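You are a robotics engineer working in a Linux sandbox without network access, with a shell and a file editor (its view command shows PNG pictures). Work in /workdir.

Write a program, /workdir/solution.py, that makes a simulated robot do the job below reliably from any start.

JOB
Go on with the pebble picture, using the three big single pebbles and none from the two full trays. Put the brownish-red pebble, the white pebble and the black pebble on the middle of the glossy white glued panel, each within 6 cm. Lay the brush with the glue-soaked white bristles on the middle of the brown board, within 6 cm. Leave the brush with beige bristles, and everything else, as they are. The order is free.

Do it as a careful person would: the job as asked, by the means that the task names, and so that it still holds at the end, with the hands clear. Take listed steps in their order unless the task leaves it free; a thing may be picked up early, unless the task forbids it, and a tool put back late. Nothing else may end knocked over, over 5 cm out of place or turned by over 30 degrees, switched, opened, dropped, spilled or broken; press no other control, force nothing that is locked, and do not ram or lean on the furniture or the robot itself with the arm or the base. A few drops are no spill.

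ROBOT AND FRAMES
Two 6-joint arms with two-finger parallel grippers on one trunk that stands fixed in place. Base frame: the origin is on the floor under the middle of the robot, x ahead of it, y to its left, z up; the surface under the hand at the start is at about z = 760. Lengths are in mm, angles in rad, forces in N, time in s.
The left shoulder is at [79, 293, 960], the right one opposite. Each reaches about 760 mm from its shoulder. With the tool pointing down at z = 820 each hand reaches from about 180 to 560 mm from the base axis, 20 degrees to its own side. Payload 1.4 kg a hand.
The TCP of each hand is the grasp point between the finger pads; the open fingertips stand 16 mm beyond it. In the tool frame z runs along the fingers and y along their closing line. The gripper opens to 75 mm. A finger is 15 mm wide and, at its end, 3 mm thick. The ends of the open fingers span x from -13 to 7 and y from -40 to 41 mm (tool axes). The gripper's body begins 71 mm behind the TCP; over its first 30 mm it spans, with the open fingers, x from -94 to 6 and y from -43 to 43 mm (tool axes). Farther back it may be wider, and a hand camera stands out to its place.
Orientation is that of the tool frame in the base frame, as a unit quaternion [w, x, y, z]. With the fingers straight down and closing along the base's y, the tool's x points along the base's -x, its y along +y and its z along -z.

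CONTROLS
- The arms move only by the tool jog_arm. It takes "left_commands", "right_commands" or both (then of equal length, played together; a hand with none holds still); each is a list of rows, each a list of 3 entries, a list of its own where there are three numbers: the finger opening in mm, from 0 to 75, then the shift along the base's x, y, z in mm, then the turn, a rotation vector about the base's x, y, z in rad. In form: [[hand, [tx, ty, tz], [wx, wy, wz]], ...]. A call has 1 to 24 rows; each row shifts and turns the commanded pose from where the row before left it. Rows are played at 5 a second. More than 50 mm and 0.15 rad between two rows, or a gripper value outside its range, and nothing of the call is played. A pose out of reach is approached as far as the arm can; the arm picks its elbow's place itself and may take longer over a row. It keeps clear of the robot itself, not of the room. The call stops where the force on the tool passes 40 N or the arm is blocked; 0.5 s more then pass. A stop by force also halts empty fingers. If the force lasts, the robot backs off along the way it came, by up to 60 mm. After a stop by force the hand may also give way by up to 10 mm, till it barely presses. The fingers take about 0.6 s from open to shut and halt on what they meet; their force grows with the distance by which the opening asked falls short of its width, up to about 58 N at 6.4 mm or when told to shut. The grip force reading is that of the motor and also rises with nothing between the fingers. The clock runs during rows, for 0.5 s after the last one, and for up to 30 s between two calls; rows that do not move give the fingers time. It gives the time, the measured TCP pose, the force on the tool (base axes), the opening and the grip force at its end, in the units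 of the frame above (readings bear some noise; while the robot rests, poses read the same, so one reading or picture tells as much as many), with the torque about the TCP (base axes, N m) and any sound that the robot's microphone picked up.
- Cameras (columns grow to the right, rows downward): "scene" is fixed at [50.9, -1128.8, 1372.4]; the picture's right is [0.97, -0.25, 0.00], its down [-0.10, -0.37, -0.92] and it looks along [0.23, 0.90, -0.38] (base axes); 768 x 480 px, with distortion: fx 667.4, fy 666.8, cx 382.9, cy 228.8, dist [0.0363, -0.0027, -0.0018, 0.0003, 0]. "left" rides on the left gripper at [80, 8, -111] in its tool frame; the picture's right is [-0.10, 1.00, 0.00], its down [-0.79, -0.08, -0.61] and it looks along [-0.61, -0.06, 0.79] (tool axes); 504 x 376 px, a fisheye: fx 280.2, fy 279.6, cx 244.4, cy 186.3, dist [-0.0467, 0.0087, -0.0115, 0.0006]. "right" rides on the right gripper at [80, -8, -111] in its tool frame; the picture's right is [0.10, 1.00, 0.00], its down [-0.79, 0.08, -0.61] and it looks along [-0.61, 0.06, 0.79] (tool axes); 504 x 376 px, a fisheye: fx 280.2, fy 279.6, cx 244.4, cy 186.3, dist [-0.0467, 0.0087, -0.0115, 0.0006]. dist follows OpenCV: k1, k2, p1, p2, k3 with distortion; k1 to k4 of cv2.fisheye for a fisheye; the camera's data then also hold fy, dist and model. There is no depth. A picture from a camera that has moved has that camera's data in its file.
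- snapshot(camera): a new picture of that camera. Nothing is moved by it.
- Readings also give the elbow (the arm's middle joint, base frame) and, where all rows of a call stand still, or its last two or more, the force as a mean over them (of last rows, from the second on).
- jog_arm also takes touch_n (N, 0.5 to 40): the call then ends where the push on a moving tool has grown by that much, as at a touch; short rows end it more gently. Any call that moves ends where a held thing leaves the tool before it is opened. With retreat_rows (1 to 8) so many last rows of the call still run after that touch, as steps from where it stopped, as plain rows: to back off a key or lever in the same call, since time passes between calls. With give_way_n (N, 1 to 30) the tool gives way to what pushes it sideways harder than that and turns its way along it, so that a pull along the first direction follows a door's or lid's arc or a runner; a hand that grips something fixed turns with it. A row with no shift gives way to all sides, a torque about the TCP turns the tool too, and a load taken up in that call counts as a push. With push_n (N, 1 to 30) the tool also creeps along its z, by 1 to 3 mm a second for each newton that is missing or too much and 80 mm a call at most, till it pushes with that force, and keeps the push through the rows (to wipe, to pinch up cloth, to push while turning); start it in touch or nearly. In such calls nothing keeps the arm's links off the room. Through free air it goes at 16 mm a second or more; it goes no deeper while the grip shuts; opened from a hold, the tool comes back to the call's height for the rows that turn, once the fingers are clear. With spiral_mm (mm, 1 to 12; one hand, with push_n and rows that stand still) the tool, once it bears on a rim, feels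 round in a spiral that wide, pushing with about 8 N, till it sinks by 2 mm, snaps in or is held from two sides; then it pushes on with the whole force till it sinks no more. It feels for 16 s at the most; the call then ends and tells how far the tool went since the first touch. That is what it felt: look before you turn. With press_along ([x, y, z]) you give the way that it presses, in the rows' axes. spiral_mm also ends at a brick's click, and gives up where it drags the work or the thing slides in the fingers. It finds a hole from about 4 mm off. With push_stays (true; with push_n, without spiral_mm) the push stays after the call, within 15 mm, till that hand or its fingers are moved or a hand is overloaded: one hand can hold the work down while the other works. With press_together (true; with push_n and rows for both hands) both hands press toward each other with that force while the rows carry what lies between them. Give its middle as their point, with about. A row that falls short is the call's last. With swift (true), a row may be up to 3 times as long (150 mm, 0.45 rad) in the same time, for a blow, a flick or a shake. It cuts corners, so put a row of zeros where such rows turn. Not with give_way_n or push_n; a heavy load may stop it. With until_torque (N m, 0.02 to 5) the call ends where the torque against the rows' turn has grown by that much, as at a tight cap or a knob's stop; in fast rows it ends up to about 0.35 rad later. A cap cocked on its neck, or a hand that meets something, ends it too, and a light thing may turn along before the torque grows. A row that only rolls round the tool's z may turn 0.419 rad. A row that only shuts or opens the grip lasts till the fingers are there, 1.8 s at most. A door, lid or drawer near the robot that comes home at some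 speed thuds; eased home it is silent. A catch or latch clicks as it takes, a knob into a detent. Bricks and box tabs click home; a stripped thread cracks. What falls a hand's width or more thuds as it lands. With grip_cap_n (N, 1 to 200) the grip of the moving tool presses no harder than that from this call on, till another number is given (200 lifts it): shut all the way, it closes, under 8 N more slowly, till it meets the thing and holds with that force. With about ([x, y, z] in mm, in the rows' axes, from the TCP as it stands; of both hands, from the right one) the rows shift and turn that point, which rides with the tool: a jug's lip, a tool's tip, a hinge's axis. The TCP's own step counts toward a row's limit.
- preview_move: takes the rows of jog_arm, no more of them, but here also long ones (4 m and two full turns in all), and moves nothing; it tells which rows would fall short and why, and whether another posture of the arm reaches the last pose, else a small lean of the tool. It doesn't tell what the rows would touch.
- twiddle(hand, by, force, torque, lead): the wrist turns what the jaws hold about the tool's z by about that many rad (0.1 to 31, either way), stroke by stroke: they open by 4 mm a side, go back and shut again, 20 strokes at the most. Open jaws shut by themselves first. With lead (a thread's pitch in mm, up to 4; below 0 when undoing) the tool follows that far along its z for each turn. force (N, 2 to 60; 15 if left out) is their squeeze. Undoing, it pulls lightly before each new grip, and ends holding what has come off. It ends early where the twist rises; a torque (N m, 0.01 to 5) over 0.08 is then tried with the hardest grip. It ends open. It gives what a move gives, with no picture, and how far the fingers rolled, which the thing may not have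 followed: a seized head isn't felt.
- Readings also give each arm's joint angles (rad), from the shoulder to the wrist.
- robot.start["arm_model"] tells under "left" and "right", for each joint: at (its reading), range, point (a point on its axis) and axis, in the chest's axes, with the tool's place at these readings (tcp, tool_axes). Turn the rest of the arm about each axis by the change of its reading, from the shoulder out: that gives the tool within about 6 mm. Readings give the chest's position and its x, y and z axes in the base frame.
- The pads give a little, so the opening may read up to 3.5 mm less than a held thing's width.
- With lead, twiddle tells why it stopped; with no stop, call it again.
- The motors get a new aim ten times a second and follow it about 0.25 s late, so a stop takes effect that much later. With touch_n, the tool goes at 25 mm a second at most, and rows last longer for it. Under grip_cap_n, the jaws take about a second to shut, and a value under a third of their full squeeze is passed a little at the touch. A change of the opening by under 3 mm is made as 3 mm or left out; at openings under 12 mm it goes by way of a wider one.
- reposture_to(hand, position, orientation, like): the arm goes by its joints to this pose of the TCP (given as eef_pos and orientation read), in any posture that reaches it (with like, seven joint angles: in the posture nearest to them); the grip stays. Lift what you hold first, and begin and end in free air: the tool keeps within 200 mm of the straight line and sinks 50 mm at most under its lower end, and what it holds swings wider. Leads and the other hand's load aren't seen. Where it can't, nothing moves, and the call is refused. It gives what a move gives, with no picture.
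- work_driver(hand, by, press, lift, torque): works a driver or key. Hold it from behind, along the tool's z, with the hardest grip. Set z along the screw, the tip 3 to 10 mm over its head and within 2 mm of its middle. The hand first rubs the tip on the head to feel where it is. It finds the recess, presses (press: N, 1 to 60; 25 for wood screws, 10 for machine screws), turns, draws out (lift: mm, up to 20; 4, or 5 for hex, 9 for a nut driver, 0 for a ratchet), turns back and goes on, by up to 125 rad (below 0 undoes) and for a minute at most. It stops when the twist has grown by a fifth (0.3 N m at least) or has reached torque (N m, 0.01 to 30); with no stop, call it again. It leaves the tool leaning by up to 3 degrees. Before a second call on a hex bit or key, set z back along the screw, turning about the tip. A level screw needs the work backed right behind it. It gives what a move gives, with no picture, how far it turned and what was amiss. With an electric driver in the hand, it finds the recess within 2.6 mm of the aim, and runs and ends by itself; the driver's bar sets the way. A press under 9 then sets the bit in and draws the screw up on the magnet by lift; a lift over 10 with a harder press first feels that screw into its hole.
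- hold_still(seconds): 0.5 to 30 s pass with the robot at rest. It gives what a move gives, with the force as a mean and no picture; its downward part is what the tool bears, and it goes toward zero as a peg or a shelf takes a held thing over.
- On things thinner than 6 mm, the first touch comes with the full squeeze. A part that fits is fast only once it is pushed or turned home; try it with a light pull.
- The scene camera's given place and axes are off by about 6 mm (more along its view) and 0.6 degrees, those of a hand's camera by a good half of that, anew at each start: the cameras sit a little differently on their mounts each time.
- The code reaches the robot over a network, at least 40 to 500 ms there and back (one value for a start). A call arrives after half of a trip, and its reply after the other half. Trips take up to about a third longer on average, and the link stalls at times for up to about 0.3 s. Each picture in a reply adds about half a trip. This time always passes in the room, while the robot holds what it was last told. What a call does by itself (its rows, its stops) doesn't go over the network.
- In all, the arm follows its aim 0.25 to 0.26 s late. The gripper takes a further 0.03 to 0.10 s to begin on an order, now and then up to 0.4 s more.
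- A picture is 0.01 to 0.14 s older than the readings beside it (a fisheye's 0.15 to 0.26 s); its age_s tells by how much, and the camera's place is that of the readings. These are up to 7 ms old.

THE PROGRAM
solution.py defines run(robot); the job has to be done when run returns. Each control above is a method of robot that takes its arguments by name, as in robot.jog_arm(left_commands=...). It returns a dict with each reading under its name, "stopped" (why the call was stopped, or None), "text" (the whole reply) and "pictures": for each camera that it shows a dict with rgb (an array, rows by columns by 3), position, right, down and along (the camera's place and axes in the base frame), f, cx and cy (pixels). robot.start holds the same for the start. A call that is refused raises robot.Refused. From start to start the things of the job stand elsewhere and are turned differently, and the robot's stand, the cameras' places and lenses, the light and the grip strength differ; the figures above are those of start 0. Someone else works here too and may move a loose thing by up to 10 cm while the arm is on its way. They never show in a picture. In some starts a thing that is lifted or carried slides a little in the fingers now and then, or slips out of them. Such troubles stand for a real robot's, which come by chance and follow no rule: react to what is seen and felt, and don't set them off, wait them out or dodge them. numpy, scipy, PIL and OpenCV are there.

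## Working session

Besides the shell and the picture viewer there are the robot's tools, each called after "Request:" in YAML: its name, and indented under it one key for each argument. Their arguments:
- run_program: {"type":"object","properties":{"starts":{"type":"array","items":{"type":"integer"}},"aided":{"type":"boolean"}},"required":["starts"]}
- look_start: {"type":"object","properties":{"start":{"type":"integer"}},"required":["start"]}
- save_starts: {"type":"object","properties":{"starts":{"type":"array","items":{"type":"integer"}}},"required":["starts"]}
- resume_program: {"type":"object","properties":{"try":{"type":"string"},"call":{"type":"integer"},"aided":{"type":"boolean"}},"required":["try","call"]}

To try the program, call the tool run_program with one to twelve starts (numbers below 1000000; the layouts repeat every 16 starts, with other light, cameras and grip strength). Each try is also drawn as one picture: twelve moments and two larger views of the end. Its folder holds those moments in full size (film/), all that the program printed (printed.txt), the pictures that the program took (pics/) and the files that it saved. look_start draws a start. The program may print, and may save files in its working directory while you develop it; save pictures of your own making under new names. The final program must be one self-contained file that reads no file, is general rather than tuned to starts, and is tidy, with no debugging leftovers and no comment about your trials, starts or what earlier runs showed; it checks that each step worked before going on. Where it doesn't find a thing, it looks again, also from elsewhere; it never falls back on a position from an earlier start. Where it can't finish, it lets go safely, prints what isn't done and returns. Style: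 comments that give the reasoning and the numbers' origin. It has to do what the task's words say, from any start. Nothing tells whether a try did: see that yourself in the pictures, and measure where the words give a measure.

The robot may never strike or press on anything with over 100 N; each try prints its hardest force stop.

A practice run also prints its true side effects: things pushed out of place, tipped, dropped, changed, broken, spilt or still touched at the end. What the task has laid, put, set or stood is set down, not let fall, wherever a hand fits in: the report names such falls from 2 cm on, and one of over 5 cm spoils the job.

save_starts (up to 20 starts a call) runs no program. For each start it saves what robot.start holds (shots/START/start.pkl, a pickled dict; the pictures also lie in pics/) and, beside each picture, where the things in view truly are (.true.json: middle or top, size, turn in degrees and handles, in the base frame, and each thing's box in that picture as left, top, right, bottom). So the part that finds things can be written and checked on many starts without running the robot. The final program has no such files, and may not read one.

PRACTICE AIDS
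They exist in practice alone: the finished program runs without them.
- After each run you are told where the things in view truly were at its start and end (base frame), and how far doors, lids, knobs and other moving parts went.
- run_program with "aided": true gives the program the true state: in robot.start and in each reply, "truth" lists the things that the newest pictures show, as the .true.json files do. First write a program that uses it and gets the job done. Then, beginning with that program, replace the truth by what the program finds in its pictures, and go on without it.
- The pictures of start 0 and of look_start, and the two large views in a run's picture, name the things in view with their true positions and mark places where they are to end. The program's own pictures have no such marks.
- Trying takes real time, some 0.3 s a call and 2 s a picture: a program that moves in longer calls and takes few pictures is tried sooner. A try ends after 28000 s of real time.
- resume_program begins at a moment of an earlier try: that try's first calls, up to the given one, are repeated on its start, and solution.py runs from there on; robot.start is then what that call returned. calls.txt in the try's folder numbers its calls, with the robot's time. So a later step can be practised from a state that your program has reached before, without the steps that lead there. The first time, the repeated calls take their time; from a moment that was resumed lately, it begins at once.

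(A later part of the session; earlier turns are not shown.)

```bash
cd /workdir; wc -l solution.py dev/p*.py; cat dev/p1_base.py
```

```text
  1332 solution.py
   360 dev/p1_base.py
   244 dev/p2_see.py
   180 dev/p3_plan.py
   218 dev/p4_arm.py
   330 dev/p5_job.py
  2664 total
"""Three loose pebbles onto the glued panel, the glue brush onto the brown board.

Each hand first photographs the bench from several poses. These pictures show where things lie
and, by their overlap, how far the hand truly is from its readings. Each thing is then looked at
again from close by, gripped just above the bench, carried low, set down by touch and checked in
a new picture. Lengths are in mm, angles in rad, forces in N, all in the base frame.
"""
from collections import Counter
from dataclasses import dataclass, replace

import cv2
import numpy as np
from scipy.spatial.transform import Rotation

# ---------------------------------------------------------------------------------------------
# The room and the robot

BENCH = 760.0                       # height of the bench, as given
PLATE_TOP = BENCH + 8               # the panel and the board are 8 thick
TIP = 16.0                          # the fingertips stand this far beyond the TCP
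OPEN = 75.0
# The beam that carries both arms overhangs the bench (triangulated in the scene camera's pictures).
BEAM_FRONT, BEAM_BOTTOM, BEAM_TOP, BEAM_END = 162.0, 800.0, 860.0, 436.0

# Link lengths, read from the arm model: each arm turns about a vertical axis at ARM_BASE, has
# three parallel pitch joints, then a side-swing joint and a roll joint that cross at the wrist.
SIDE = {"left": 1, "right": -1}
ARM_BASE = {hand: np.array([60.0, 300.0 * side, 960.0]) for hand, side in SIDE.items()}
SHOULDER_OFFSET, UPPER_ARM, FOREARM, WRIST_DROP, FOREARM_BEND = 20.0, 264.0, 252.3, 73.6, 0.243
WRIST_TO_TCP = np.array([44.0, 0.0, 167.3])     # tool axes
UP = np.array([0.0, 0.0, 1.0])
TOOL_DOWN = np.diag([-1.0, 1.0, -1.0])


def turn(vector):
    """Rotation matrix (or matrices) of rotation vectors."""
    return Rotation.from_rotvec(vector).as_matrix()


def attitude(yaw, pitch=0.0, roll=0.0):
    """Tool orientation(s). Yaw 0 has the camera on the robot's side; a positive pitch swings the
    fingers away from the camera about their closing line; roll puts one fingertip lower."""
    angles = np.stack(np.broadcast_arrays(yaw, -np.asarray(pitch), roll), -1)
    return Rotation.from_euler("ZYX", angles).as_matrix() @ TOOL_DOWN


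def wrap(angle, period=2 * np.pi):
    return (angle + period / 2) % period - period / 2


def azimuth(hand, point):
    offset = np.asarray(point)[..., :2] - ARM_BASE[hand][:2]
    return np.arctan2(offset[..., 1], offset[..., 0])


class Posture:
    """Inverse kinematics, elbow up, for one pose of the TCP or for an array of them."""

    def __init__(self, hand, position, orientation):
        base = ARM_BASE[hand]
        self.wrist = position - orientation @ WRIST_TO_TCP
        heading = azimuth(hand, self.wrist)[..., None]
        out = np.cos(heading) * [1, 0, 0] + np.sin(heading) * [0, 1, 0]
        self.pitch_axis = np.cross(UP, out)
        self.roll_axis = orientation[..., 2]

        def dot(a, b):
            return (a * b).sum(-1, keepdims=True)

        lean = np.arctan2(dot(self.roll_axis, out), -dot(self.roll_axis, UP))
        self.swing_axis = np.cos(lean) * out + np.sin(lean) * UP
        self.shoulder = base + SHOULDER_OFFSET * out
        self.knuckle = self.wrist + WRIST_DROP * (np.cos(lean) * UP - np.sin(lean) * out)
        span = self.knuckle - self.shoulder
        stretch = np.sqrt(dot(span, span))
        rise = np.arctan2(dot(span, UP), dot(span, out))

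        def corner(near, far):
            return np.arccos(np.clip((near**2 + stretch**2 - far**2) / (2 * near * stretch), -1, 1))

        upper = rise + corner(UPPER_ARM, FOREARM)
        self.elbow = self.shoulder + UPPER_ARM * (np.cos(upper) * out + np.sin(upper) * UP)
        ahead = -orientation[..., 0]
        self.stretch = stretch[..., 0]
        self.flex = (rise - corner(FOREARM, UPPER_ARM) + np.pi / 2 - FOREARM_BEND - lean)[..., 0]
        self.swing = np.arcsin(dot(self.roll_axis, self.pitch_axis))[..., 0]
        self.roll = np.arctan2(dot(np.cross(ahead, self.swing_axis), self.roll_axis),
                               dot(self.swing_axis, ahead))[..., 0]

    def reachable(self):
        """The joints' ranges (1.54, 1.54, 2.06; stretch 516) less room for the reading errors."""
        return ((self.stretch < 496) & (self.stretch > 190) & (abs(self.flex) < 1.42)
                & (abs(self.swing) < 1.3) & (abs(self.roll) < 1.92))


class Errors:
    """How one hand and its camera truly lie against their readings.

    The values are the zero offsets of the five joints after the first (which only turns the
    hand's whole map), the wrist's sag per 100 mm of lever, the height of the arm over the bench,
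    and the shift and turn of the camera on its mount. SPREAD holds their expected sizes: 2 to 6
    degrees in all at the hand, mostly from the wrist; about 3.5 mm and 0.35 degrees at the camera.
    """
    SPREAD = np.array([0.015, 0.02, 0.05, 0.035, 0.04, 0.012, 4.0] + [2.2] * 3 + [0.004] * 3)

    def __init__(self, hand, values=None):
        self.hand = hand
        self.values = np.zeros(len(self.SPREAD)) if values is None else values
        self.mount_shift, self.mount_turn = self.values[7:10], turn(self.values[10:13])
        # The TCP is read about right straight ahead of the shoulder; that anchors the map.
        home = np.array([330.0, ARM_BASE[hand][1], 850.0])
        rotation, shift = self._joint_motion(home, TOOL_DOWN)
        self.anchor = home - (rotation @ home + shift) + self.values[6] * UP

    def _joint_motion(self, position, orientation):
        arm = Posture(self.hand, position, orientation)
        offsets = self.values[:5].copy()
        offsets[2] += self.values[5] * np.cross(arm.wrist - arm.knuckle, -UP) @ arm.pitch_axis / 100
        axes = np.array([arm.pitch_axis] * 3 + [arm.swing_axis, arm.roll_axis])
        points = arm.shoulder, arm.elbow, arm.knuckle, arm.wrist, arm.wrist
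        rotation, shift = np.eye(3), np.zeros(3)
        for step, point in zip(turn(axes * offsets[:, None]), points):
            shift = shift + rotation @ (point - step @ point)
            rotation = rotation @ step
        return rotation, shift

    def true_pose(self, position, orientation):
        rotation, shift = self._joint_motion(position, orientation)
        return rotation @ position + shift + self.anchor, rotation @ orientation

    def reading_for(self, position, orientation):
        """The inverse of true_pose; the errors change slowly, so a few rounds find it."""
        p, r = np.array(position, float), orientation
        for _ in range(4):
            true_p, true_r = self.true_pose(p, r)
            p, r = p + position - true_p, orientation @ true_r.T @ r
        return p, r


def finger_corners(opening):
    """Corners of the two wedge-shaped fingers in tool axes, [2, n, 3], from the given sizes and
    their outline in the hand cameras: 3 thick at the tip, 25 at the root."""
    outline = np.array([(6, 0, TIP), (6, 3, TIP), (-4, 0, TIP), (-4, 3, TIP), (6, 25, -52),
                        (6, 25, -66), (-45, 0, -34), (-94, 0, -54), (-20, 25, -66)], float)
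    outline[:, 1] += opening / 2
    return np.array([outline * [1, -1, 1], outline])


# ---------------------------------------------------------------------------------------------
# Pictures

class View:
    """A picture of a hand's fisheye camera, with the readings under which it was taken."""

    def __init__(self, picture, mount, opening, errors):
        self.lens = picture
        self.rgb = np.ascontiguousarray(picture["rgb"][..., :3])
        self.mount, self.opening = mount, opening
        place, axes = self.read_camera(picture)
        self.read_orientation = axes @ mount[1].T
        self.read_position = place - self.read_orientation @ mount[0]
        self.correct(errors)

    @staticmethod
    def read_camera(picture):
        axes = np.array([picture["right"], picture["down"], picture["along"]], float).T
        return np.array(picture["position"], float), Rotation.from_matrix(axes).as_matrix()

    def correct(self, errors):
        self.tcp, self.tool = errors.true_pose(self.read_position, self.read_orientation)
        self.place = self.tcp + self.tool @ (self.mount[0] + errors.mount_shift)
        self.axes = self.tool @ self.mount[1] @ errors.mount_turn

    def _distortion(self, angle):
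        k, squared = self.lens["dist"], angle * angle
        return 1 + squared * (k[0] + squared * (k[1] + squared * (k[2] + squared * k[3])))

    def pixels(self, points):
        local = (points - self.place) @ self.axes
        radius = np.hypot(local[..., 0], local[..., 1]) + 1e-9
        angle = np.minimum(np.arctan2(radius, local[..., 2]), 1.3)      # 1.3: beyond the picture
        scale = (angle * self._distortion(angle) / radius)[..., None]
        lens = self.lens
        return local[..., :2] * scale * [lens["f"], lens["fy"]] + [lens["cx"], lens["cy"]]

    def rays(self, pixels):
        """Directions of pixels in the camera's own axes."""
        lens = self.lens
        offset = (pixels - [lens["cx"], lens["cy"]]) / [lens["f"], lens["fy"]]
        radius = np.linalg.norm(offset, axis=-1, keepdims=True) + 1e-9
        angle = radius
        for _ in range(8):
            angle = radius / self._distortion(angle)
        return np.concatenate([offset / radius * np.sin(angle), np.cos(angle)], -1)

    def tool_pixels(self, points):
        return self.pixels(self.tcp + np.asarray(points, float) @ self.tool.T)

    def clear_pixels(self):
        """Mask of the pixels that show neither the hand itself nor the lens's black rim."""
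        height, width = self.rgb.shape[:2]
        hidden = np.zeros((height, width), np.uint8)
        palm = [(x, y, z) for x in (6, -94) for y in (-50, 50) for z in (-58, -130)] + [(-94, 0, -44)]
        for part in (*finger_corners(self.opening), palm):
            cv2.fillConvexPoly(hidden, cv2.convexHull(self.tool_pixels(part).astype(np.int32)), 1)
        rows, columns = np.mgrid[:height, :width]
        hidden[np.hypot(columns - self.lens["cx"], rows - self.lens["cy"]) > 0.97 * self.lens["f"]] = 1
        hidden[rows > self.tool_pixels((-94, 0, -44))[1]] = 1
        return 1 - cv2.dilate(hidden, np.ones((9, 9), np.uint8))


def behind_beam(camera, points):
    """Whether the robot's beam hides these points of the bench from a camera at that place.
    A camera that stands well in front of the beam sees a little way under it."""
    hidden = False
    for edge in (BEAM_BOTTOM, BEAM_TOP):
        share = np.clip((edge - points[..., 2]) / (camera[..., 2] - points[..., 2]), 0, 1)
        crossing = points + share[..., None] * (camera - points)
        hidden = hidden | ((crossing[..., 0] < BEAM_FRONT) & (abs(crossing[..., 1]) < BEAM_END + 15))
    return hidden


SLANT = 1.9     # run over fall of a line of sight; flatter ones smear things too much to measure them


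class TopView:
    """A view redrawn as a map of a level plane: rows run along x, columns along y.

    Colours are kept as logarithms, so that exposure and colour cast are mere offsets:
    light (mean), red (red over green) and yellow (green over blue).
    """

    def __init__(self, view, area, height, step, slant=SLANT):
        x0, x1, y0, y1 = area
        self.view, self.step, self.origin, self.height = view, step, np.array([x0, y0], float), height
        x, y = np.meshgrid(np.arange(x0, x1, step), np.arange(y0, y1, step), indexing="ij")
        points = np.stack([x, y, np.full(x.shape, height)], -1)
        self.pixels = view.pixels(points).astype(np.float32)
        smooth = cv2.GaussianBlur(view.rgb.astype(np.float32), (0, 0), 0.6)
        # The offset of 8 grey levels keeps the grain of black areas from counting as colour.
        rgb = cv2.remap(smooth, self.pixels, None, cv2.INTER_LINEAR)
        log = np.log(rgb + 8)
        self.colour = log @ np.float32([[1 / 3, 1, 0], [1 / 3, -1, 1], [1 / 3, 0, -1]])
        self.seen = cv2.remap(view.clear_pixels(), self.pixels, None, cv2.INTER_NEAREST) > 0
        self.seen &= ~behind_beam(view.place, points - [4, 0, 0])
        aside, fall = np.hypot(x - view.place[0], y - view.place[1]), view.place[2] - height
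        self.seen &= aside < slant * fall
        # How large it shows the bench; what is burnt out to white counts for a quarter.
        self.quality = 100 * fall / (aside**2 + fall**2) * (1 - 0.75 * blur(rgb.max(2) > 248, 3))

    def place(self, row_column):
        return self.origin + np.asarray(row_column) * self.step

    def index(self, xy):
        return (np.asarray(xy) - self.origin) / self.step


def square(size):
    return np.ones((size, size), np.uint8)


def blur(image, sigma):
    return cv2.GaussianBlur(np.asarray(image, np.float32), (0, 0), sigma)


# ---------------------------------------------------------------------------------------------
# A hand finds its own errors

WORK_AREA = (165, 770, -520, 560)       # x and y range of the bench that the hands can reach
FINGERTIPS = np.array([(6.0, -39.4, TIP), (6.0, 39.4, TIP)])    # as seen with the hand open


def fingertip_pixels(views):
    """Where the open fingertips show: they stay dark while the bench passes behind them."""
    brightness = np.sort([v.rgb.max(2) / np.median(v.rgb[:140].max(2)) for v in views], 0)
    still = blur(brightness[-2], 0.6)
    found = []
    for u, v in views[0].tool_pixels(FINGERTIPS).round().astype(int):
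        crop = cv2.resize(still[v - 18:v + 22, u - 20:u + 20], None, fx=4, fy=4, interpolation=cv2.INTER_CUBIC)
        dark = crop < np.percentile(crop, [5, 65]).mean()
        _, labels, stats, _ = cv2.connectedComponentsWithStats(dark.astype(np.uint8))
        rows, columns = np.nonzero(labels == 1 + stats[1:, cv2.CC_STAT_AREA].argmax())
        tip = rows < rows.min() + 16
        found.append([(columns[tip].mean() + 0.5) / 4 - 0.5 + u - 20, rows.min() / 4 - 0.5 + v - 18])
    return np.array(found)


def match_patches(a, b, reach):
    """Pixel pairs [n, 2, 2] of corners that two top views share, at most reach cells apart."""
    half = 10
    border = half + reach + 1
    usable = np.zeros(a.seen.shape, np.uint8)
    usable[border:-border, border:-border] = 1
    usable &= cv2.erode((a.seen & b.seen).astype(np.uint8), square(2 * half + 3))
    first, second = blur(a.colour, 1), blur(b.colour, 1)
    corners = cv2.goodFeaturesToTrack(first[..., 0] + 2 * first[..., 1], 60, 0.003, 10, mask=usable, blockSize=9)
    pairs = []
    for column, row in [] if corners is None else corners[:, 0].astype(int):
        patch = first[row - half:row + half + 1, column - half:column + half + 1]
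        if patch.std((0, 1)).max() < 0.035:         # no more than grain
            continue
        around = second[row - border + 1:row + border, column - border + 1:column + border]
        score = cv2.matchTemplate(around, patch, cv2.TM_CCOEFF_NORMED)
        _, best, _, (j, i) = cv2.minMaxLoc(score)
        rivals = score.copy()
        rivals[max(i - 3, 0):i + 4, max(j - 3, 0):j + 4] = -1
        # A straight edge or a repeated pattern fits in several places and tells nothing.
        if best < 0.85 or rivals.max() > best - 0.04 or not (0 < i < 2 * reach and 0 < j < 2 * reach):
            continue
        di, dj = (0.5 * (s[0] - s[2]) / (s[0] - 2 * s[1] + s[2] - 1e-9)
                  for s in (score[i - 1:i + 2, j], score[i, j - 1:j + 2]))
        there = b.place([row + i + di - reach, column + j + dj - reach])
        pairs.append([a.pixels[row, column], b.view.pixels(np.append(there, b.height))])
    return np.array(pairs).reshape(-1, 2, 2)


def calibrate(hand, views):
    """Fit the errors under which all views agree about the bench and about the fingertips.
    Returns them with the number of corner pairs that then agree within 2.5 mm."""
    level = BENCH + 3.3             # most corners belong to things from 0 to 8 high
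    tips = fingertip_pixels(views)
    spread = Errors.SPREAD

    def misfit(scaled, matches):
        errors = Errors(hand, scaled * spread)
        for view in views:
            view.correct(errors)
        gaps = []
        for pair, rays in matches:
            slopes = [r @ v.axes.T for v, r in zip(pair, rays)]
            slopes = [s[:, :2] / s[:, 2:] for s in slopes]
            spots = [v.place[:2] + s * (level - v.place[2]) for v, s in zip(pair, slopes)]
            # A corner's unknown height (4 mm) shifts it along the parallax, not across it.
            parallax = slopes[0] - slopes[1]
            size = np.linalg.norm(parallax, axis=1) + 1e-9
            (gx, gy), (px, py) = (spots[0] - spots[1]).T, parallax.T / size
            gaps.append(np.c_[(gx * px + gy * py) / np.hypot(1, 4 * size), gx * py - gy * px])
        return np.concatenate(gaps + [views[0].tool_pixels(FINGERTIPS) - tips])

    scaled = np.zeros(len(spread))
    gaps = misfit(scaled, [])
    for reach in (26, 8, 5):        # cells of 1.5 mm; at first the maps differ by up to 4 cm
        tops = [TopView(view, WORK_AREA, level, 1.5, slant=1.5) for view in views]
        matches = []
        for n, a in enumerate(tops):
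            for b in tops[:n]:
                pairs = match_patches(a, b, reach)
                matches.append(((a.view, b.view), (a.view.rays(pairs[:, 0]), b.view.rays(pairs[:, 1]))))
        for tolerance in (8, 4, 2, 1.5, 1.5):       # Gauss-Newton, ever stricter with outliers
            gaps = misfit(scaled, matches)
            weight = 0.4 / np.sqrt(1 + (gaps**2).sum(1) / tolerance**2)
            weight[-2:] = 1.5       # the fingertips are found to better than a pixel
            weight = np.repeat(weight, 2)
            slope = np.stack([(misfit(scaled + 1e-3 * unit, matches) - gaps).ravel() * 1e3
                              for unit in np.eye(len(spread))], 1)
            scaled = scaled - np.linalg.lstsq(np.r_[slope * weight[:, None], np.eye(len(spread))],
                                              np.r_[gaps.ravel() * weight, scaled], rcond=None)[0]
        gaps = misfit(scaled, matches)
    return Errors(hand, scaled * spread), int((np.linalg.norm(gaps[:-2], axis=1) < 2.5).sum())
```

```bash
cd /workdir; cat dev/p2_see.py dev/p3_plan.py
```

```text
# ---------------------------------------------------------------------------------------------
# Finding things. Points of the bench are complex numbers here, x + iy, so a turn is a product.

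# Ranges of (light, red, yellow) against the bench's own colour: each material's own values,
# widened by the difference between sunlight and shade (about 0.5, 0.1, 0.1).
COLOURS = {
    "brownish-red": ((-1.7, 0.36, 0.05), (-0.1, 0.78, 0.45)),
    "black": ((-3.0, -0.02, -0.08), (-0.6, 0.32, 0.2)),
    "stone white": ((-0.7, 0.07, -0.02), (0.7, 0.33, 0.2)),
    "metal": ((-1.0, 0.04, -0.05), (0.9, 0.30, 0.2)),
    "glue white": ((-0.6, 0.05, -0.08), (0.9, 0.30, 0.15)),     # beige bristles: yellow 0.25 to 0.3
    "wood": ((-1.2, 0.18, 0.24), (0.4, 0.48, 0.62)),
    "brown": ((-1.9, 0.55, 0.45), (-0.2, 1.6, 2.6)),
}
# Mixes of the colours in which outlines are sought, each with its blur in cells. Yellow less red
# is blind to shadows and gleams, and sets the white pebble off from the white panel by 0.05.
# The panel in turn is yellower by 0.02 than the white paper under it.
ALL_COLOURS = (((1, 0, 0), 0.8), ((0, 2, 0), 0.8), ((0, 0, 2), 0.8))
MOSTLY_TINT = (((0, -7, 7), 1.5), ((0.4, 0, 0), 0.8), ((0, 1.7, 1.7), 0.8))
MOSTLY_YELLOW = (((0, 0, 10), 2), ((0.8, 0, 0), 0.8))


def grid(x0, x1, y0, y1, step):
    return np.add.outer(np.arange(x0, x1 + 1e-6, step), 1j * np.arange(y0, y1 + 1e-6, step)).ravel()


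def ellipse(length, width, count=32):
    angle = np.linspace(0, 2 * np.pi, count, endpoint=False)
    return length / 2 * np.cos(angle) + 0.5j * width * np.sin(angle)


def rectangle(length, width):
    return np.array([1, -1, -1, 1]) * length / 2 + 0.5j * width * np.array([1, 1, -1, -1])


@dataclass(eq=False)
class Shape:
    """What a thing looks like from above, about its middle, with its length along x."""
    name: str
    corners: np.ndarray
    height: float               # of its outline over what it lies on
    parts: list                 # (look, points, share of them that must have it); the first is the main one
    step: float = 1.25          # mm to a cell of the maps in which it is sought
    faint: float = 0.01         # the slope of colour per mm from which an edge counts
    period: float = np.pi       # the turn after which it looks the same
    mix: tuple = ALL_COLOURS
    sure: float = 0.64          # the score that proves it: over a look-alike's 0.6, under its own 0.7
    edgewise: tuple = ()        # its corners when a fall has left it on its narrow side

    def __post_init__(self):
        self.radius = abs(self.corners).max()
        ring = np.append(self.corners, self.corners[0])
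        arc = np.r_[0, np.cumsum(abs(np.diff(ring)))]
        count = int(np.clip(arc[-1] / 3, 32, 100))
        stops = (np.arange(count) + 0.5) * arc[-1] / count
        self.outline = np.interp(stops, arc, ring)
        along = np.interp(stops + 0.3, arc, ring) - self.outline
        self.normals = 1j * along / abs(along)


def mirrored(side):
    return np.r_[side, np.conj(side[::-1])]


def pebble(colour, name, length, width, height, mix=ALL_COLOURS):
    """A single pebble has plain ground around it; one in a full tray has not."""
    return Shape(name, ellipse(length, width), height / 2,
                 [(colour, np.r_[0, ellipse(8, 6, 4), ellipse(18, 13, 8)], 0.85),
                  ("plain", np.concatenate([ellipse(size, size, 12) for size in (52, 66, 80)]), 0.65)],
                 mix=mix, edgewise=(ellipse(length, height + 3),))


def brush(name, *bristles):
    """On its edge the handle is 8 wide from straight above, and about 12 when seen at a slant."""
    flat_side = [-82 + 2j, -79 + 5.5j, -72 + 8j, -50 + 8.5j, -5 + 6.7j, 10 + 7.2j, 22 + 10j,
                 56 + 10.5j, 78 + 13j, 82 + 11j]
    narrow_side = np.array([-82 + 3.5j, 30 + 4j, 56 + 5j, 72 + 6j, 82 + 2.5j])
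    return Shape(name, mirrored(flat_side), 6,
                 [("wood", grid(-74, 30, -2, 2, 4), 0.9), ("metal", grid(41, 53, -4, 4, 4), 0.7), *bristles],
                 period=2 * np.pi, edgewise=(mirrored(narrow_side), mirrored(narrow_side + 2j)))


# The things' own sizes: length, width and height.
RED = pebble("brownish-red", "brownish-red pebble", 32, 25, 17)
WHITE = pebble("stone white", "white pebble", 30, 24, 15, MOSTLY_TINT)
BLACK = pebble("black", "black pebble", 31, 23, 12)
PEBBLES = (RED, WHITE, BLACK)
ANY_BRUSH = brush("brush")
BRUSH = brush("glue brush", ("glue white", grid(62, 77, -4, 4, 4), 0.9))
# The streaks of its glue tell the panel from the white paper under it and from a bare panel.
# The fingers and what has been laid there hide up to a third of either plate.
PANEL = Shape("glued panel", rectangle(190, 150), 7,
              [("glue white", grid(-80, 80, -60, 60, 20), 0.72), ("streaky", grid(-84, 84, -63, 63, 14), 0.7)],
              step=1.75, faint=0.005, mix=MOSTLY_YELLOW, sure=0.68)
BOARD = Shape("brown board", rectangle(190, 170), 7, [("brown", grid(-88, 88, -78, 80, 19.5), 0.68)], step=1.75)


@dataclass
class Found:
    shape: Shape
    spot: complex
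    yaw: float
    score: float
    ground: float = BENCH       # height of what it lies on
    on_edge: bool = False

    @property
    def top(self):
        return self.ground + self.shape.height + (1 if self.shape in (PANEL, BOARD) else self.shape.height)

    def points(self, own):
        return self.spot + own * np.exp(1j * self.yaw)

    def own(self, points):
        return (points - self.spot) * np.exp(-1j * self.yaw)

    def covers(self, spot, margin=0):
        """Whether a spot lies within the thing's bounding rectangle, widened by margin."""
        own, corners = self.own(spot), self.shape.corners
        return abs(own.real) < corners.real.max() + margin and abs(own.imag) < corners.imag.max() + margin


class Map:
    """Views blended into one top view, each counting most where it shows the bench best."""

    def __init__(self, views, area, height, step, bench=0):
        total = weights = 0
        for view in views:
            top = TopView(view, area, height, step)
            shared = top.seen & (weights > 0)
            if shared.sum() > 200:                  # the exposure differs from picture to picture
                top.colour[..., 0] -= np.median(top.colour[shared, 0] - total[shared, 0] / weights[shared])
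            inside = cv2.distanceTransform(top.seen.astype(np.uint8), cv2.DIST_L2, 3)
            weight = top.quality**4 * (np.minimum(inside, 25 / step) * step / 25)**2    # fade out over 25 mm
            total, weights = total + top.colour * weight[..., None], weights + weight
        self.area, self.step, self.seen = area, step, weights > 0
        self.colour = (total / (weights[..., None] + 1e-20) - bench).astype(np.float32)
        self.strength = self.edges(ALL_COLOURS)[1]

    def edges(self, mix):
        """Direction and strength of the edges in a mix of the colours. Slopes per mm, squared as
        complex numbers, tell how an edge runs whichever side is the brighter; the blur lets a
        thin line count like a step."""
        smooth = np.dstack([blur(self.colour @ np.float32(weights), sigma) for weights, sigma in mix])
        slope = (np.gradient(smooth, axis=0) + 1j * np.gradient(smooth, axis=1)) / self.step
        squared, inner = (slope**2).sum(2), cv2.erode(self.seen.astype(np.uint8), square(7))
        direction = blur(np.dstack([squared.real, squared.imag]) * inner[..., None], 1) * inner[..., None]
        return direction, blur((abs(slope)**2).sum(2) * inner, 1) * inner

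    def sample(self, image, points):
        """The image's values at an array [m, n] of points; remap takes under 32768 rows at a time."""
        cells = (points - complex(self.area[0], self.area[2])).astype(np.complex64) / self.step
        rows, columns = np.ascontiguousarray(cells.real), np.ascontiguousarray(cells.imag)
        return np.concatenate([cv2.remap(image, columns[n:n + 30000], rows[n:n + 30000], cv2.INTER_LINEAR)
                               for n in range(0, len(cells), 30000)])

    def having(self, look):
        """1 where the map has that look."""
        if look == "plain":
            # The grain of the brown board and the deepening shade under the beam are no jumble.
            under_beam = self.area[0] + self.step * np.arange(len(self.seen))[:, None] < BEAM_FRONT
            return blur((self.strength < 0.03**2) | (self.having("brown") > 0) | under_beam, 1)
        if look == "streaky":
            light = self.colour[..., 0]
            ripple = blur(np.minimum(abs(blur(light, 1) - blur(light, 3.5)), 0.015), 3)
            return blur(ripple > 0.0055, 1)         # grain gives up to 0.004, the glue about 0.009
        low, high = COLOURS[look]
        return (self.seen & (self.colour > low).all(2) & (self.colour < high).all(2)).astype(np.float32)

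    def _outline_fit(self, shape, field, spots, yaws):
        """[yaw, spot]: 1 where edges run all along the outline, 0 on plain or jumbled ground."""
        fits = []
        for spin in np.exp(1j * yaws):
            edges, wanted = self.sample(field, spots[:, None] + shape.outline * spin), (shape.normals * spin)**2
            shown = np.maximum(edges[..., 2].sum(1), 0.8 * len(wanted))     # a fifth may be hidden
            fits.append((edges[..., 0] @ wanted.real + edges[..., 1] @ wanted.imag) / shown)
        return np.array(fits)

    def candidates(self, shape):
        """The likeliest places of a shape, best first, scored from 0 to 1 by outline and looks."""
        masks = [self.having(look) for look, _, _ in shape.parts]
        direction, strength = self.edges(shape.mix)
        # All edges count alike for the score; for the exact place the strong ones count for more.
        all_edges, strong_edges = (np.dstack([direction / (strength + faint**2)[..., None], strength > 0])
                                   for faint in (shape.faint, 5 * shape.faint))

        def score(spots, yaws):
            scores = self._outline_fit(shape, all_edges, spots, yaws)
            scores[scores < 0.3] = 0                # not worth a look at the colours
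            i, j = np.nonzero(scores)
            for mask, (_, points, needed) in zip(masks, shape.parts) if len(i) else ():
                shares = self.sample(mask, spots[j, None] + points * np.exp(1j * yaws[i, None])).mean(1)
                scores[i, j] *= np.minimum(shares / needed, 1)**2
            return scores

        spots = grid(*self.area, 2 * self.step)
        middle = blur(masks[0], abs(shape.corners.imag).max() / 2 / self.step)
        spots = spots[self.sample(middle, spots[:, None])[:, 0] > 0.48]
        if not len(spots):
            return []
        yaw_step = min(3 * self.step / shape.radius, 0.4)
        yaws = np.arange(0, shape.period, yaw_step)
        scores, found = score(spots, yaws), []
        while scores.max() > 0.2 and len(found) < 5:
            i, j = np.unravel_index(scores.argmax(), scores.shape)
            scores[:, abs(spots - spots[j]) < 20] = 0
            near = spots[j] + self.step * grid(-2, 2, -2, 2, 1 / 3)
            turns = yaws[i] + yaw_step * np.linspace(-1.5, 1.5, 13)
            fits = self._outline_fit(shape, strong_edges, near, turns)
            i, j = np.unravel_index(fits.argmax(), fits.shape)
            found.append(Found(shape, near[j], turns[i], score(near[j:j + 1], turns[i:i + 1]).item()))
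        return sorted(found, key=lambda f: -f.score)

    def clutter(self):
        """Points of the jumbled patches over 4 cm wide: the trays, the pots, the stacks."""
        jumbled = (blur(1 - self.having("plain"), 14 / self.step) > 0.55).astype(np.uint8)
        jumbled = cv2.morphologyEx(jumbled, cv2.MORPH_OPEN, square(int(40 / self.step)))
        points = grid(*self.area, 6)
        return points[self.sample(jumbled, points[:, None])[:, 0] > 0]


def find(shape, views, bench, area, ground, glue_brush, may_have_tipped):
    """The likely places in an area for a thing that lies at the height ground, best first."""
    chart = Map(views, area, ground + shape.height, shape.step, bench)
    candidates = chart.candidates(shape)
    for corners in shape.edgewise if may_have_tipped else ():
        narrow = replace(shape, corners=corners)
        # The line of shade along the beam would pass for a dark thing on its edge.
        candidates += [replace(c, shape=shape, on_edge=True) for c in chart.candidates(narrow)
                       if c.spot.real > BEAM_FRONT + 12]
    if shape is WHITE:          # a brush's bristles or ferrule would pass for it
        brushes = [b for b in chart.candidates(ANY_BRUSH) if b.score > 0.5] + [glue_brush] * bool(glue_brush)
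        candidates = [c for c in candidates if all(abs(b.own(c.spot) - 60) > 22 for b in brushes)]
    return sorted((replace(c, ground=ground) for c in candidates), key=lambda c: -c.score)


def bench_colour(views):
    """The light blue bench fills most of the work area and is its bluest part."""
    chart = Map(views, WORK_AREA, BENCH, 4)
    colours = chart.colour[chart.seen]
    warmth = colours[:, 1] + colours[:, 2]
    return np.median(colours[warmth < np.percentile(warmth, 60)], 0)


# ---------------------------------------------------------------------------------------------
# Choosing poses: many are weighed at once, and the cheapest that the arm can take wins. Each term
# of a cost is scaled to be about 1 where it begins to matter; a finger on an obstacle costs 40.

CLUTTER_TOP = BENCH + 48        # the pots, which are higher than the trays
LIFT = 32.0                     # 15 over the highest pebble, and too low for a slip to do harm


def above(position, height=LIFT):
    """The place at that height on the way down to a grip: straight over it or, where the fingers
    have to slant in under the beam's edge, so far out that the TCP comes from 22 in front of it."""
    out = np.maximum(BEAM_FRONT + 22 - position[..., :1], 0) * np.clip(height / LIFT, 0, 1)
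    return position + out * [1, 0, 0] + height * UP


def hand_points(opening):
    """Points on the outside of a hand in tool axes: the fingers' edges, its body and its camera."""
    edges = [((7, 0, TIP), (7, 0, -52)), ((7, 3, TIP), (7, 25, -52)), ((-5, 0, TIP), (-45, 0, -34)),
             ((-5, 3, TIP), (-45, 14, -34)), ((-45, 14, -34), (-94, 5, -54)), ((-45, 14, -34), (-20, 25, -66))]
    finger = np.concatenate([np.linspace(a, b, 7) for a, b in edges]) + [0, opening / 2, 0]
    body = [(x, y, z) for x in (-94, -44, 6) for y in (-43, 0, 43) for z in (-71, -101)]
    camera = [(x, y, z) for x in (45, 78, 108) for y in (-22, 22) for z in (-108, -138)]
    return np.concatenate([finger, finger * [1, -1, 1], body, camera])


def room_to_robot(points):
    """Least distance of each set of points [..., n, 3] from the beam and from what stands on it."""
    x, y, z = np.moveaxis(points, -1, 0)
    outside = np.stack([x - BEAM_FRONT, abs(y) - BEAM_END, np.maximum(BEAM_BOTTOM - z, z - BEAM_TOP)])
    beam = np.linalg.norm(np.maximum(outside, 0), axis=0) + np.minimum(outside.max(0), 0)
    posts = np.hypot(x - 60, np.minimum(abs(y), abs(abs(y) - 300))) - 50
    return np.minimum(beam, posts).min(-1)


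def angles_between(orientations, orientation):
    return Rotation.from_matrix(orientations @ orientation.T).magnitude()


class Poses:
    """Candidate poses of one hand, with what each would cost."""

    def __init__(self, hand, position, orientation, opening):
        self.position, self.orientation = position, orientation
        self.points = position[:, None] + hand_points(opening) @ np.swapaxes(orientation, 1, 2)
        arm = Posture(hand, position, orientation)
        self.room, self.reachable = room_to_robot(self.points), arm.reachable()
        # Near the ends of its joints' ranges the arm sags and answers less finely.
        self.cost = np.maximum((arm.stretch - 440) / 56, 0)**2 + (arm.roll / 1.9)**4
        self.cost += np.maximum((18 - self.room) / 6, 0)**2
        self.cost[~self.reachable | (self.room < 4)] = np.inf

    def pose(self, index):
        return self.position[index], self.orientation[index]

    def likeness(self, position, orientation):
        """From 0 to 1: half for being turned like that pose, half for having the same fingertip places."""
        apart = self.position - position + (self.orientation - orientation)[:, :, 2] * TIP
        askew = np.cross(self.orientation[:, :, 1], orientation[:, 1])[:, 2]
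        same_tips = 1 - np.linalg.norm(apart[:, :2], axis=1) / 7 - abs(askew) / 0.3
        same_turn = 1 - angles_between(self.orientation, orientation) / 0.3
        return (np.maximum(same_tips, 0) + np.maximum(same_turn, 0)) / 2

    def best(self):
        """Index of the cheapest pose, or None if there is no possible one."""
        return int(self.cost.argmin()) if np.isfinite(self.cost.min()) else None


class Obstacles:
    """Heights of what lies on the bench, in cells of 2 mm."""

    def __init__(self, things, clutter):
        x0, x1, y0, y1 = WORK_AREA
        self.origin = complex(x0 - 200, y0 - 200)
        self.heights = np.zeros(((x1 - x0 + 400) // 2, (y1 - y0 + 400) // 2), np.float32)
        self.heights[self._cells(clutter)] = CLUTTER_TOP
        self.heights = cv2.dilate(self.heights, square(9))      # out to the trays' rims
        for thing in sorted(things, key=lambda t: t.top):
            rows, columns = self._cells(thing.points(thing.shape.corners))
            cv2.fillPoly(self.heights, [np.c_[columns, rows].astype(np.int32)], thing.top)

    def _cells(self, points):
        cells = (points - self.origin) / 2
        return (np.clip(np.rint(cells.real).astype(int), 0, self.heights.shape[0] - 1),
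                np.clip(np.rint(cells.imag).astype(int), 0, self.heights.shape[1] - 1))

    def near(self, points, margin):
        """The greatest height within margin of each point."""
        size = 2 * round(margin / 2) + 1
        disc = cv2.getStructuringElement(cv2.MORPH_ELLIPSE, (size, size))
        return cv2.dilate(self.heights, disc)[self._cells(points)]

    def cost(self, points):
        """For each set of points [m, n, 3]: more the nearer it comes to an obstacle."""
        spots = points[..., 0] + 1j * points[..., 1]
        return sum(price * (self.near(spots, margin) > points[..., 2]).any(1)
                   for margin, price in ((10, 1), (6, 3), (4, 6), (0, 30)))


def combinations(*values):
    return [array.ravel() for array in np.meshgrid(*values, indexing="ij")]


def jaw_opening(shape):
    """About 12 mm of room on either side of a pebble or of the brush's neck."""
    return 38.0 if shape is BRUSH else 48.0


def tip_gap(shape):
    """How far the fingertips stay over the ground: enough to keep them out of the glue, yet
    below the widest part of the flattest pebble (6) and of the brush's handle (4)."""
    return 1.0 if shape is BRUSH else 3.2


def holding_poses(hand, shape, spots, ground, yaw, pitch, roll):
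    """Poses in which the tool's axis runs through a thing that rests at spots."""
    orientation = attitude(yaw, pitch, roll)
    tips = np.array([(x, y * jaw_opening(shape) / 2, TIP) for x in (7, -5) for y in (-1, 1)])
    over_middle = tip_gap(shape) - (orientation[:, 2] @ tips.T).min(1) - shape.height
    middle = np.c_[spots.real, spots.imag, np.full(len(spots), ground + shape.height)]
    position = middle + orientation[:, :, 2] * (over_middle / orientation[:, 2, 2])[:, None]
    return Poses(hand, position, orientation, jaw_opening(shape))


# Leaning back reaches things close to the beam; leaning out reaches the far plates.
PITCHES = np.radians([-24, -16, -8, 0, 8, 16, 22, 28, 34, 40])


def plan_grip(hand, thing, obstacles):
    """The ways to take a thing, and the pitch of each. A pebble is best taken across its width;
    the brush must be, by its neck, near its centre of mass and well away from the glue. Close to
    an obstacle the jaws come down off centre, and push the thing clear as they shut."""
    if thing.shape is BRUSH:
        turns, along, aside = np.radians([0, 180]), [5, -10, 18, -25], [0, -5, 5, -9, 9]
    else:
        # The last turn has the jaws shut along the beam, which is how they come nearest to it.
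        turns, along, aside = np.r_[np.radians(np.arange(0, 360, 12)), -thing.yaw], [0], [0, -7, 7]
    turns, along, aside, pitch, roll = combinations(turns, along, aside, PITCHES, [0, -0.1, 0.1])
    spots = thing.points(along + 1j * aside * np.exp(1j * turns))
    poses = holding_poses(hand, thing.shape, spots, thing.ground, thing.yaw + turns, pitch, roll)
    # Pitch and roll both raise a fingertip towards the thing's widest part, over which it slips off.
    poses.cost += (abs(pitch) / 0.4 + abs(roll) / 0.06)**2
    poses.cost += 4 * np.sin(turns)**2 + (along / 20)**2 + (aside / 4)**2 + obstacles.cost(poses.points)
    raised = [poses.points + (above(poses.position, height) - poses.position)[:, None]
              for height in (LIFT / 2, LIFT)]
    poses.cost[room_to_robot(np.concatenate(raised, 1)) < 4] = np.inf
    return poses, pitch


def plan_release(hand, thing, aim, ground, obstacles):
    """The ways to set a thing down at aim or up to 20 mm short of it, and the pitch of each.
    A brush taken on its edge (8 by 17) is leant past its tipping point, so that it ends flat."""
    heading, shape, rolls = azimuth(hand, [aim.real, aim.imag]), thing.shape, [0]
    if shape is BRUSH:
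        rolls = [-0.6, 0.6] if thing.on_edge else [0, -0.14, 0.14, -0.28, 0.28]
    short, yaw, pitch, roll = combinations([0, 10, 20], np.radians(np.arange(-105, 106, 15)), PITCHES, rolls)
    spots = aim - short * np.exp(1j * heading)
    poses = holding_poses(hand, shape, spots, ground, heading + yaw, pitch, roll)
    poses.cost += (short / 12)**2 + (pitch / 0.6)**2 + (roll / 0.2)**2 + obstacles.cost(poses.points)
    return poses, pitch


def plan_look(hand, thing, like):
    """A pose, turned as nearly as may be to like, whose camera shows the thing clear of the
    fingers. The picture begins about straight along the tool's axis from the camera, 80 mm off
    that axis, so a large thing is put farther off and towards the fingers' side."""
    radius = thing.shape.radius
    yaw, pitch, farther = combinations(np.radians(np.arange(0, 360, 10)), PITCHES[1:-1], [0, 30])
    orientation = attitude(yaw, pitch)
    in_tool = np.c_[np.full(len(yaw), min(0, 55 - radius)), 0 * yaw, 70 + 0.75 * radius + farther]
    position = [thing.spot.real, thing.spot.imag, thing.top] - (orientation @ in_tool[..., None])[..., 0]
    poses = Poses(hand, position, orientation, OPEN)
    poses.cost += angles_between(orientation, like) + (pitch / 0.3)**2 + farther / 60
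    rim = thing.points(thing.shape.outline * (1 + 8 / radius))
    rim = np.c_[rim.real, rim.imag, np.full(len(rim), thing.top)]
    camera = (position + orientation @ [80, 0, -111])[:, None]
    too_flat = np.linalg.norm((rim - camera)[..., :2], axis=-1) > 0.9 * SLANT * (camera - rim)[..., 2]
    poses.cost += 30 * (behind_beam(camera, rim) | too_flat).mean(1)
    return poses
```

```bash
cd /workdir; cat dev/p4_arm.py; cat dev/mk.sh; cat dev/x_resume.py; cat dev/ed.py; cat dev/rl.py
```

```text
# ---------------------------------------------------------------------------------------------
# Moving an arm
#
# Friction holds the tool 4 to 9 mm behind its command in height, and the arm is soft: about 0.4 N
# for each further mm. The force readings are too unsteady to show so light a touch, but the
# position is read to 0.1 mm. So a touch is known by the tool no longer following.

GRIP_FORCE = 30.0       # a hundred times the weight of a pebble or the brush
REST = (np.zeros(3), np.zeros(3))
STALL = 7.0             # mm of command without answer: about 3 N; sticking joints give up to 4 mm


def angles_of(hand, position, orientation):
    """Yaw, pitch and roll, the yaw counted the way round that the roll joint can go."""
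    yaw, pitch, roll = Rotation.from_matrix(orientation @ TOOL_DOWN).as_euler("ZYX")
    heading = azimuth(hand, position - orientation @ WRIST_TO_TCP)
    return np.array([heading + wrap(yaw - heading), -pitch, roll])


def straight_way(hand, start, end, stride, turning=0.13):
    """Poses from one to another, at most stride and turning apart, eased so that a load is not jerked."""
    angles = angles_of(hand, *start)
    shift, swing = end[0] - start[0], angles_of(hand, *end) - angles
    # Easing makes the longest step 1.5 times the mean one.
    count = int(np.ceil(1.5 * max(np.linalg.norm(shift) / stride, abs(swing).sum() / turning, 0.1)))
    t = np.arange(1, count + 1)[:, None] / count
    t = t * t * (3 - 2 * t)
    return start[0] + t * shift, attitude(*(angles + t * swing).T)


def whole_way(hand, stops, stride, turning=0.13):
    legs = [straight_way(hand, a, b, stride, turning) for a, b in zip(stops, stops[1:])]
    return [np.concatenate(part) for part in zip(*legs)]


class Arm:
    """One arm, spoken to in true poses."""

    def __init__(self, robot, hand):
        self.robot, self.hand = robot, hand
        self.errors, self.calibrated = Errors(hand), False
        self.bench = None               # the bench's colour in this hand's camera
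        self.jaws = OPEN                # the opening last asked for
        self.lead = np.zeros(3)         # how far the commanded position is ahead of the reading
        self._note(robot.start)
        place, axes = View.read_camera(robot.start["pictures"][hand])
        self.mount = (self.read_orientation.T @ (place - self.read_position), self.read_orientation.T @ axes)

    def _note(self, reply):
        w, x, y, z = reply[self.hand + "_orientation"]
        self.read_orientation = Rotation.from_quat([x, y, z, w]).as_matrix()
        self.read_position = np.array(reply[self.hand + "_eef_pos"], float)
        self.opening = reply[self.hand + "_opening"]

    @property
    def pose(self):
        return self.errors.true_pose(self.read_position, self.read_orientation)

    @property
    def position(self):
        return self.pose[0]

    @property
    def orientation(self):
        return self.pose[1]

    @property
    def holding(self):
        """Empty jaws shut to 0; the thinnest thing, the brush on its edge, reads over 4."""
        return self.jaws == 0 and self.opening > 4

    def _play(self, rows, **options):
        """Play rows of (shift, turn), 24 to a call. False if they were stopped or refused."""
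        for first in range(0, len(rows), 24):
            part, before = rows[first:first + 24], self.read_position
            commands = [[self.jaws, list(map(float, shift)), list(map(float, spin))] for shift, spin in part]
            try:
                reply = self.robot.jog_arm(**{self.hand + "_commands": commands}, **options)
            except self.robot.Refused:
                return False
            self._note(reply)
            self.lead += np.sum([shift for shift, _ in part], 0) - (self.read_position - before)
            if reply["stopped"] or np.linalg.norm(self.lead) > 30 or "out of reach" in reply["text"]:
                self.lead[:] = 0        # the robot has taken the command back to where the tool is
            if reply["stopped"]:
                return False
        return True

    def _rows(self, positions, orientations):
        rows, p, r = [], self.read_position, self.read_orientation
        for pose in zip(positions, orientations):
            next_p, next_r = self.errors.reading_for(*pose)
            rows.append((next_p - p, Rotation.from_matrix(next_r @ r.T).as_rotvec()))
            p, r = next_p, next_r
        return rows

    def move(self, position, orientation, stride=36):
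        """Go straight there, to within the joints' friction. False if stopped."""
        rows = self._rows(*straight_way(self.hand, self.pose, (np.array(position, float), orientation), stride))
        # The lead left by the last move is given up on the way, or it would add to the new one.
        share = self.lead / max(len(rows), 3)
        rows += [REST] * max(3 - len(rows), 0)
        return self._play([(shift - share, spin) for shift, spin in rows] + [REST])

    def _route(self, position, orientation):
        """Stops on a way there. Where the straight one grazes the beam, the hand backs away from
        it, turns, and comes in again."""
        ends = self.pose, (np.array(position, float), orientation)

        def room(stops):
            positions, orientations = whole_way(self.hand, stops, 12)
            poses = Poses(self.hand, positions, orientations, self.opening)
            return min(poses.room.min(), 12) - 20 * np.mean(~poses.reachable)

        detours = [[ends[0], *[(np.maximum(p, [BEAM_FRONT + out, -np.inf, 0]), r) for p, r in ends], ends[1]]
                   for out in (60, 85, 110, 135)]
        return max([list(ends)] + detours, key=lambda stops: room(stops) - 1.5 * (len(stops) > 2))

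    def travel(self, position, orientation, stride=36):
        stops = self._route(position, orientation)
        return all(self.move(*stop, stride) for stop in stops[1:])

    def can_come_down(self, position, orientation):
        """Whether the robot, which keeps clear of its body by its readings, would go there."""
        stops = self._route(above(position), orientation) + [(position, orientation)]
        rows = self._rows(*whole_way(self.hand, stops, 200, turning=0.6))[:24]
        commands = [[self.jaws, shift.tolist(), spin.tolist()] for shift, spin in rows]
        commands[0][1] = (rows[0][0] - self.lead).tolist()
        try:
            reply = self.robot.preview_move(**{self.hand + "_commands": commands})
        except self.robot.Refused:
            return False
        return not reply.get(self.hand + " hand would fall short")

    def _step(self, rise, over=None):
        """One small step in height. With over it also steers the TCP over that place, but no
        harder than friction calls for: a fingertip that has caught would later spring free."""
        aside = np.zeros(2)
        if over is not None:
            miss = above(over, self.position[2] + rise - over[2]) - self.position
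            aside = np.clip(self.lead[:2] + 0.7 * miss[:2], -7, 7) - self.lead[:2]
        return self._play(self._rows([self.position + [*aside, rise]], [self.orientation]))

    def sink(self, height, depth, over=None):
        """Come down towards a height until the tool rests on something. False if there is
        nothing down to depth below it."""
        mark, idle = self.position[2], -12.0        # friction first has to change sides
        for _ in range(40):
            if self.position[2] < height - depth:
                break
            drop = np.clip((self.position[2] - height) / 3, 2.5, 5)
            moved_on = self._step(-drop, over)
            idle += drop
            if self.position[2] < mark - 1.2:
                mark, idle = self.position[2], 0.0
            # High up a touch is unlikely, and the joints are still breaking free one by one.
            if idle > STALL * (1 if self.position[2] < height + 11 else 2) or not moved_on:
                return True
        return False

    def ease_down(self, height, over=None):
        """Come down to a height, or to the first sign of a touch (about 1.5 N) in the last 8 mm.
        The light plates are not to be leant on: a few newtons can shove or flip them."""
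        if not self.sink(height, -8, over):
            free = self.lead[2]
            for _ in range(10):
                if self.position[2] < height + 1 or self.lead[2] < free - 3.5:
                    break
                self._step(-2, over)
        self.relax()

    def hover(self, over, gap):
        """After a touch, rise clear and come down again to gap above it, exactly over a place.
        It takes about 11 mm of command to break the friction's hold on the way up."""
        height = self.position[2] + gap
        self._play([((gap + 11) * UP - self.lead, np.zeros(3)), REST])
        for _ in range(12):
            if self.position[2] > height + 1:
                break
            self._step(2.5)
        self._step(-2 - self.lead[2], over)
        for _ in range(20):
            if self.position[2] < height + 1:
                break
            self._step(-1.5, over)
        self.relax()

    def relax(self):
        """After coming down, take the command back towards the middle of the friction's hold (2.5
        below the tool), so that the tool neither creeps on nor drops when its support goes.
        More than 5 mm, or a quick move, would lift it."""
        rise = np.clip(-2.5 - self.lead[2], 0, 4.8)
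        self._play([(rise / 4 * UP, np.zeros(3))] * 4 + [REST])

    def wait(self):
        """The jaws start late and take a second to shut; this gives them time to settle."""
        self._play([REST])

    def set_jaws(self, opening):
        if opening != self.jaws:
            self.jaws = float(opening)
            self._play([REST], grip_cap_n=GRIP_FORCE)
            self.wait()

    def look(self):
        """A picture is older than the pose that comes with it, and the soft arm takes a while to
        settle. So one is used only when it repeats the one before, to about a pixel."""
        before = None
        for _ in range(10):
            picture = self.robot.snapshot(camera=self.hand)["pictures"][self.hand]
            light = blur(np.log(picture["rgb"][..., :3].mean(2) + 8), 1.5)
            light -= light.mean()
            if before is not None and np.percentile(abs(light - before), 95) < 0.1:     # grain gives 0.02
                break
            before = light
        return View(picture, self.mount, self.opening, self.errors)
cd /workdir/dev; cat p1_base.py p2_see.py p3_plan.py p4_arm.py p5_job.py > final.py
if [ "$1" = final ]; then cp final.py ../solution.py; else cat final.py dbg.py $1 > ../solution.py; fi
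python -m py_compile ../solution.py && wc -l final.py

_run2=run
def run(robot):
    class R:
        Refused=robot.Refused
        def __getattr__(s,k): return getattr(robot,k)
    r=R(); st=dict(robot.jog_arm(left_commands=[[75,[0,0,0],[0,0,0]]]*3,right_commands=[[75,[0,0,0],[0,0,0]]]*3))
    st['pictures']={h:robot.snapshot(camera=h)['pictures'][h] for h in SIDE}
    r.start=st
    _i0=Job.__init__
    def i2(self,rb): _i0(self,rb); pass
    Job.__init__=i2
    _run2(r)
def sub(f,pairs):
    s=open(f).read()
    for a,b in pairs:
        assert s.count(a)==1,(f,a,s.count(a))
        s=s.replace(a,b)
    open(f,'w').write(s)
def between(f,a,b,new):
    s=open(f).read(); i=s.index(a); j=s.index(b,i) if b else len(s)
    open(f,'w').write(s[:i]+new+s[j:])
# helpers to replay a run's log
import pickle, glob, sys, re
exec(open('p1_base.py').read()+open('p2_see.py').read()+open('p3_plan.py').read()+open('p4_arm.py').read()+open('p5_job.py').read())
def runlog(path):
    L=pickle.load(open(f'../runs/{path}/log.pkl','rb'))
    V=[View(lens,mount,op,Errors(h,L['errors'][h])) for h,lens,mount,op in L['views']]
    for v,(h,*_) in zip(V,L['views']): v.hand=h; v.bench=L['bench'][h]
    return V,L
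def show(chart,gain=1):
    c=chart.colour; 
    g=c[...,0]-(c[...,1]-c[...,2])/3; r=g+c[...,1]; b=g-c[...,2]
    return np.clip(np.exp(np.dstack([b,g,r])+np.log([150,140,120]))*gain,0,255).astype(np.uint8)
```

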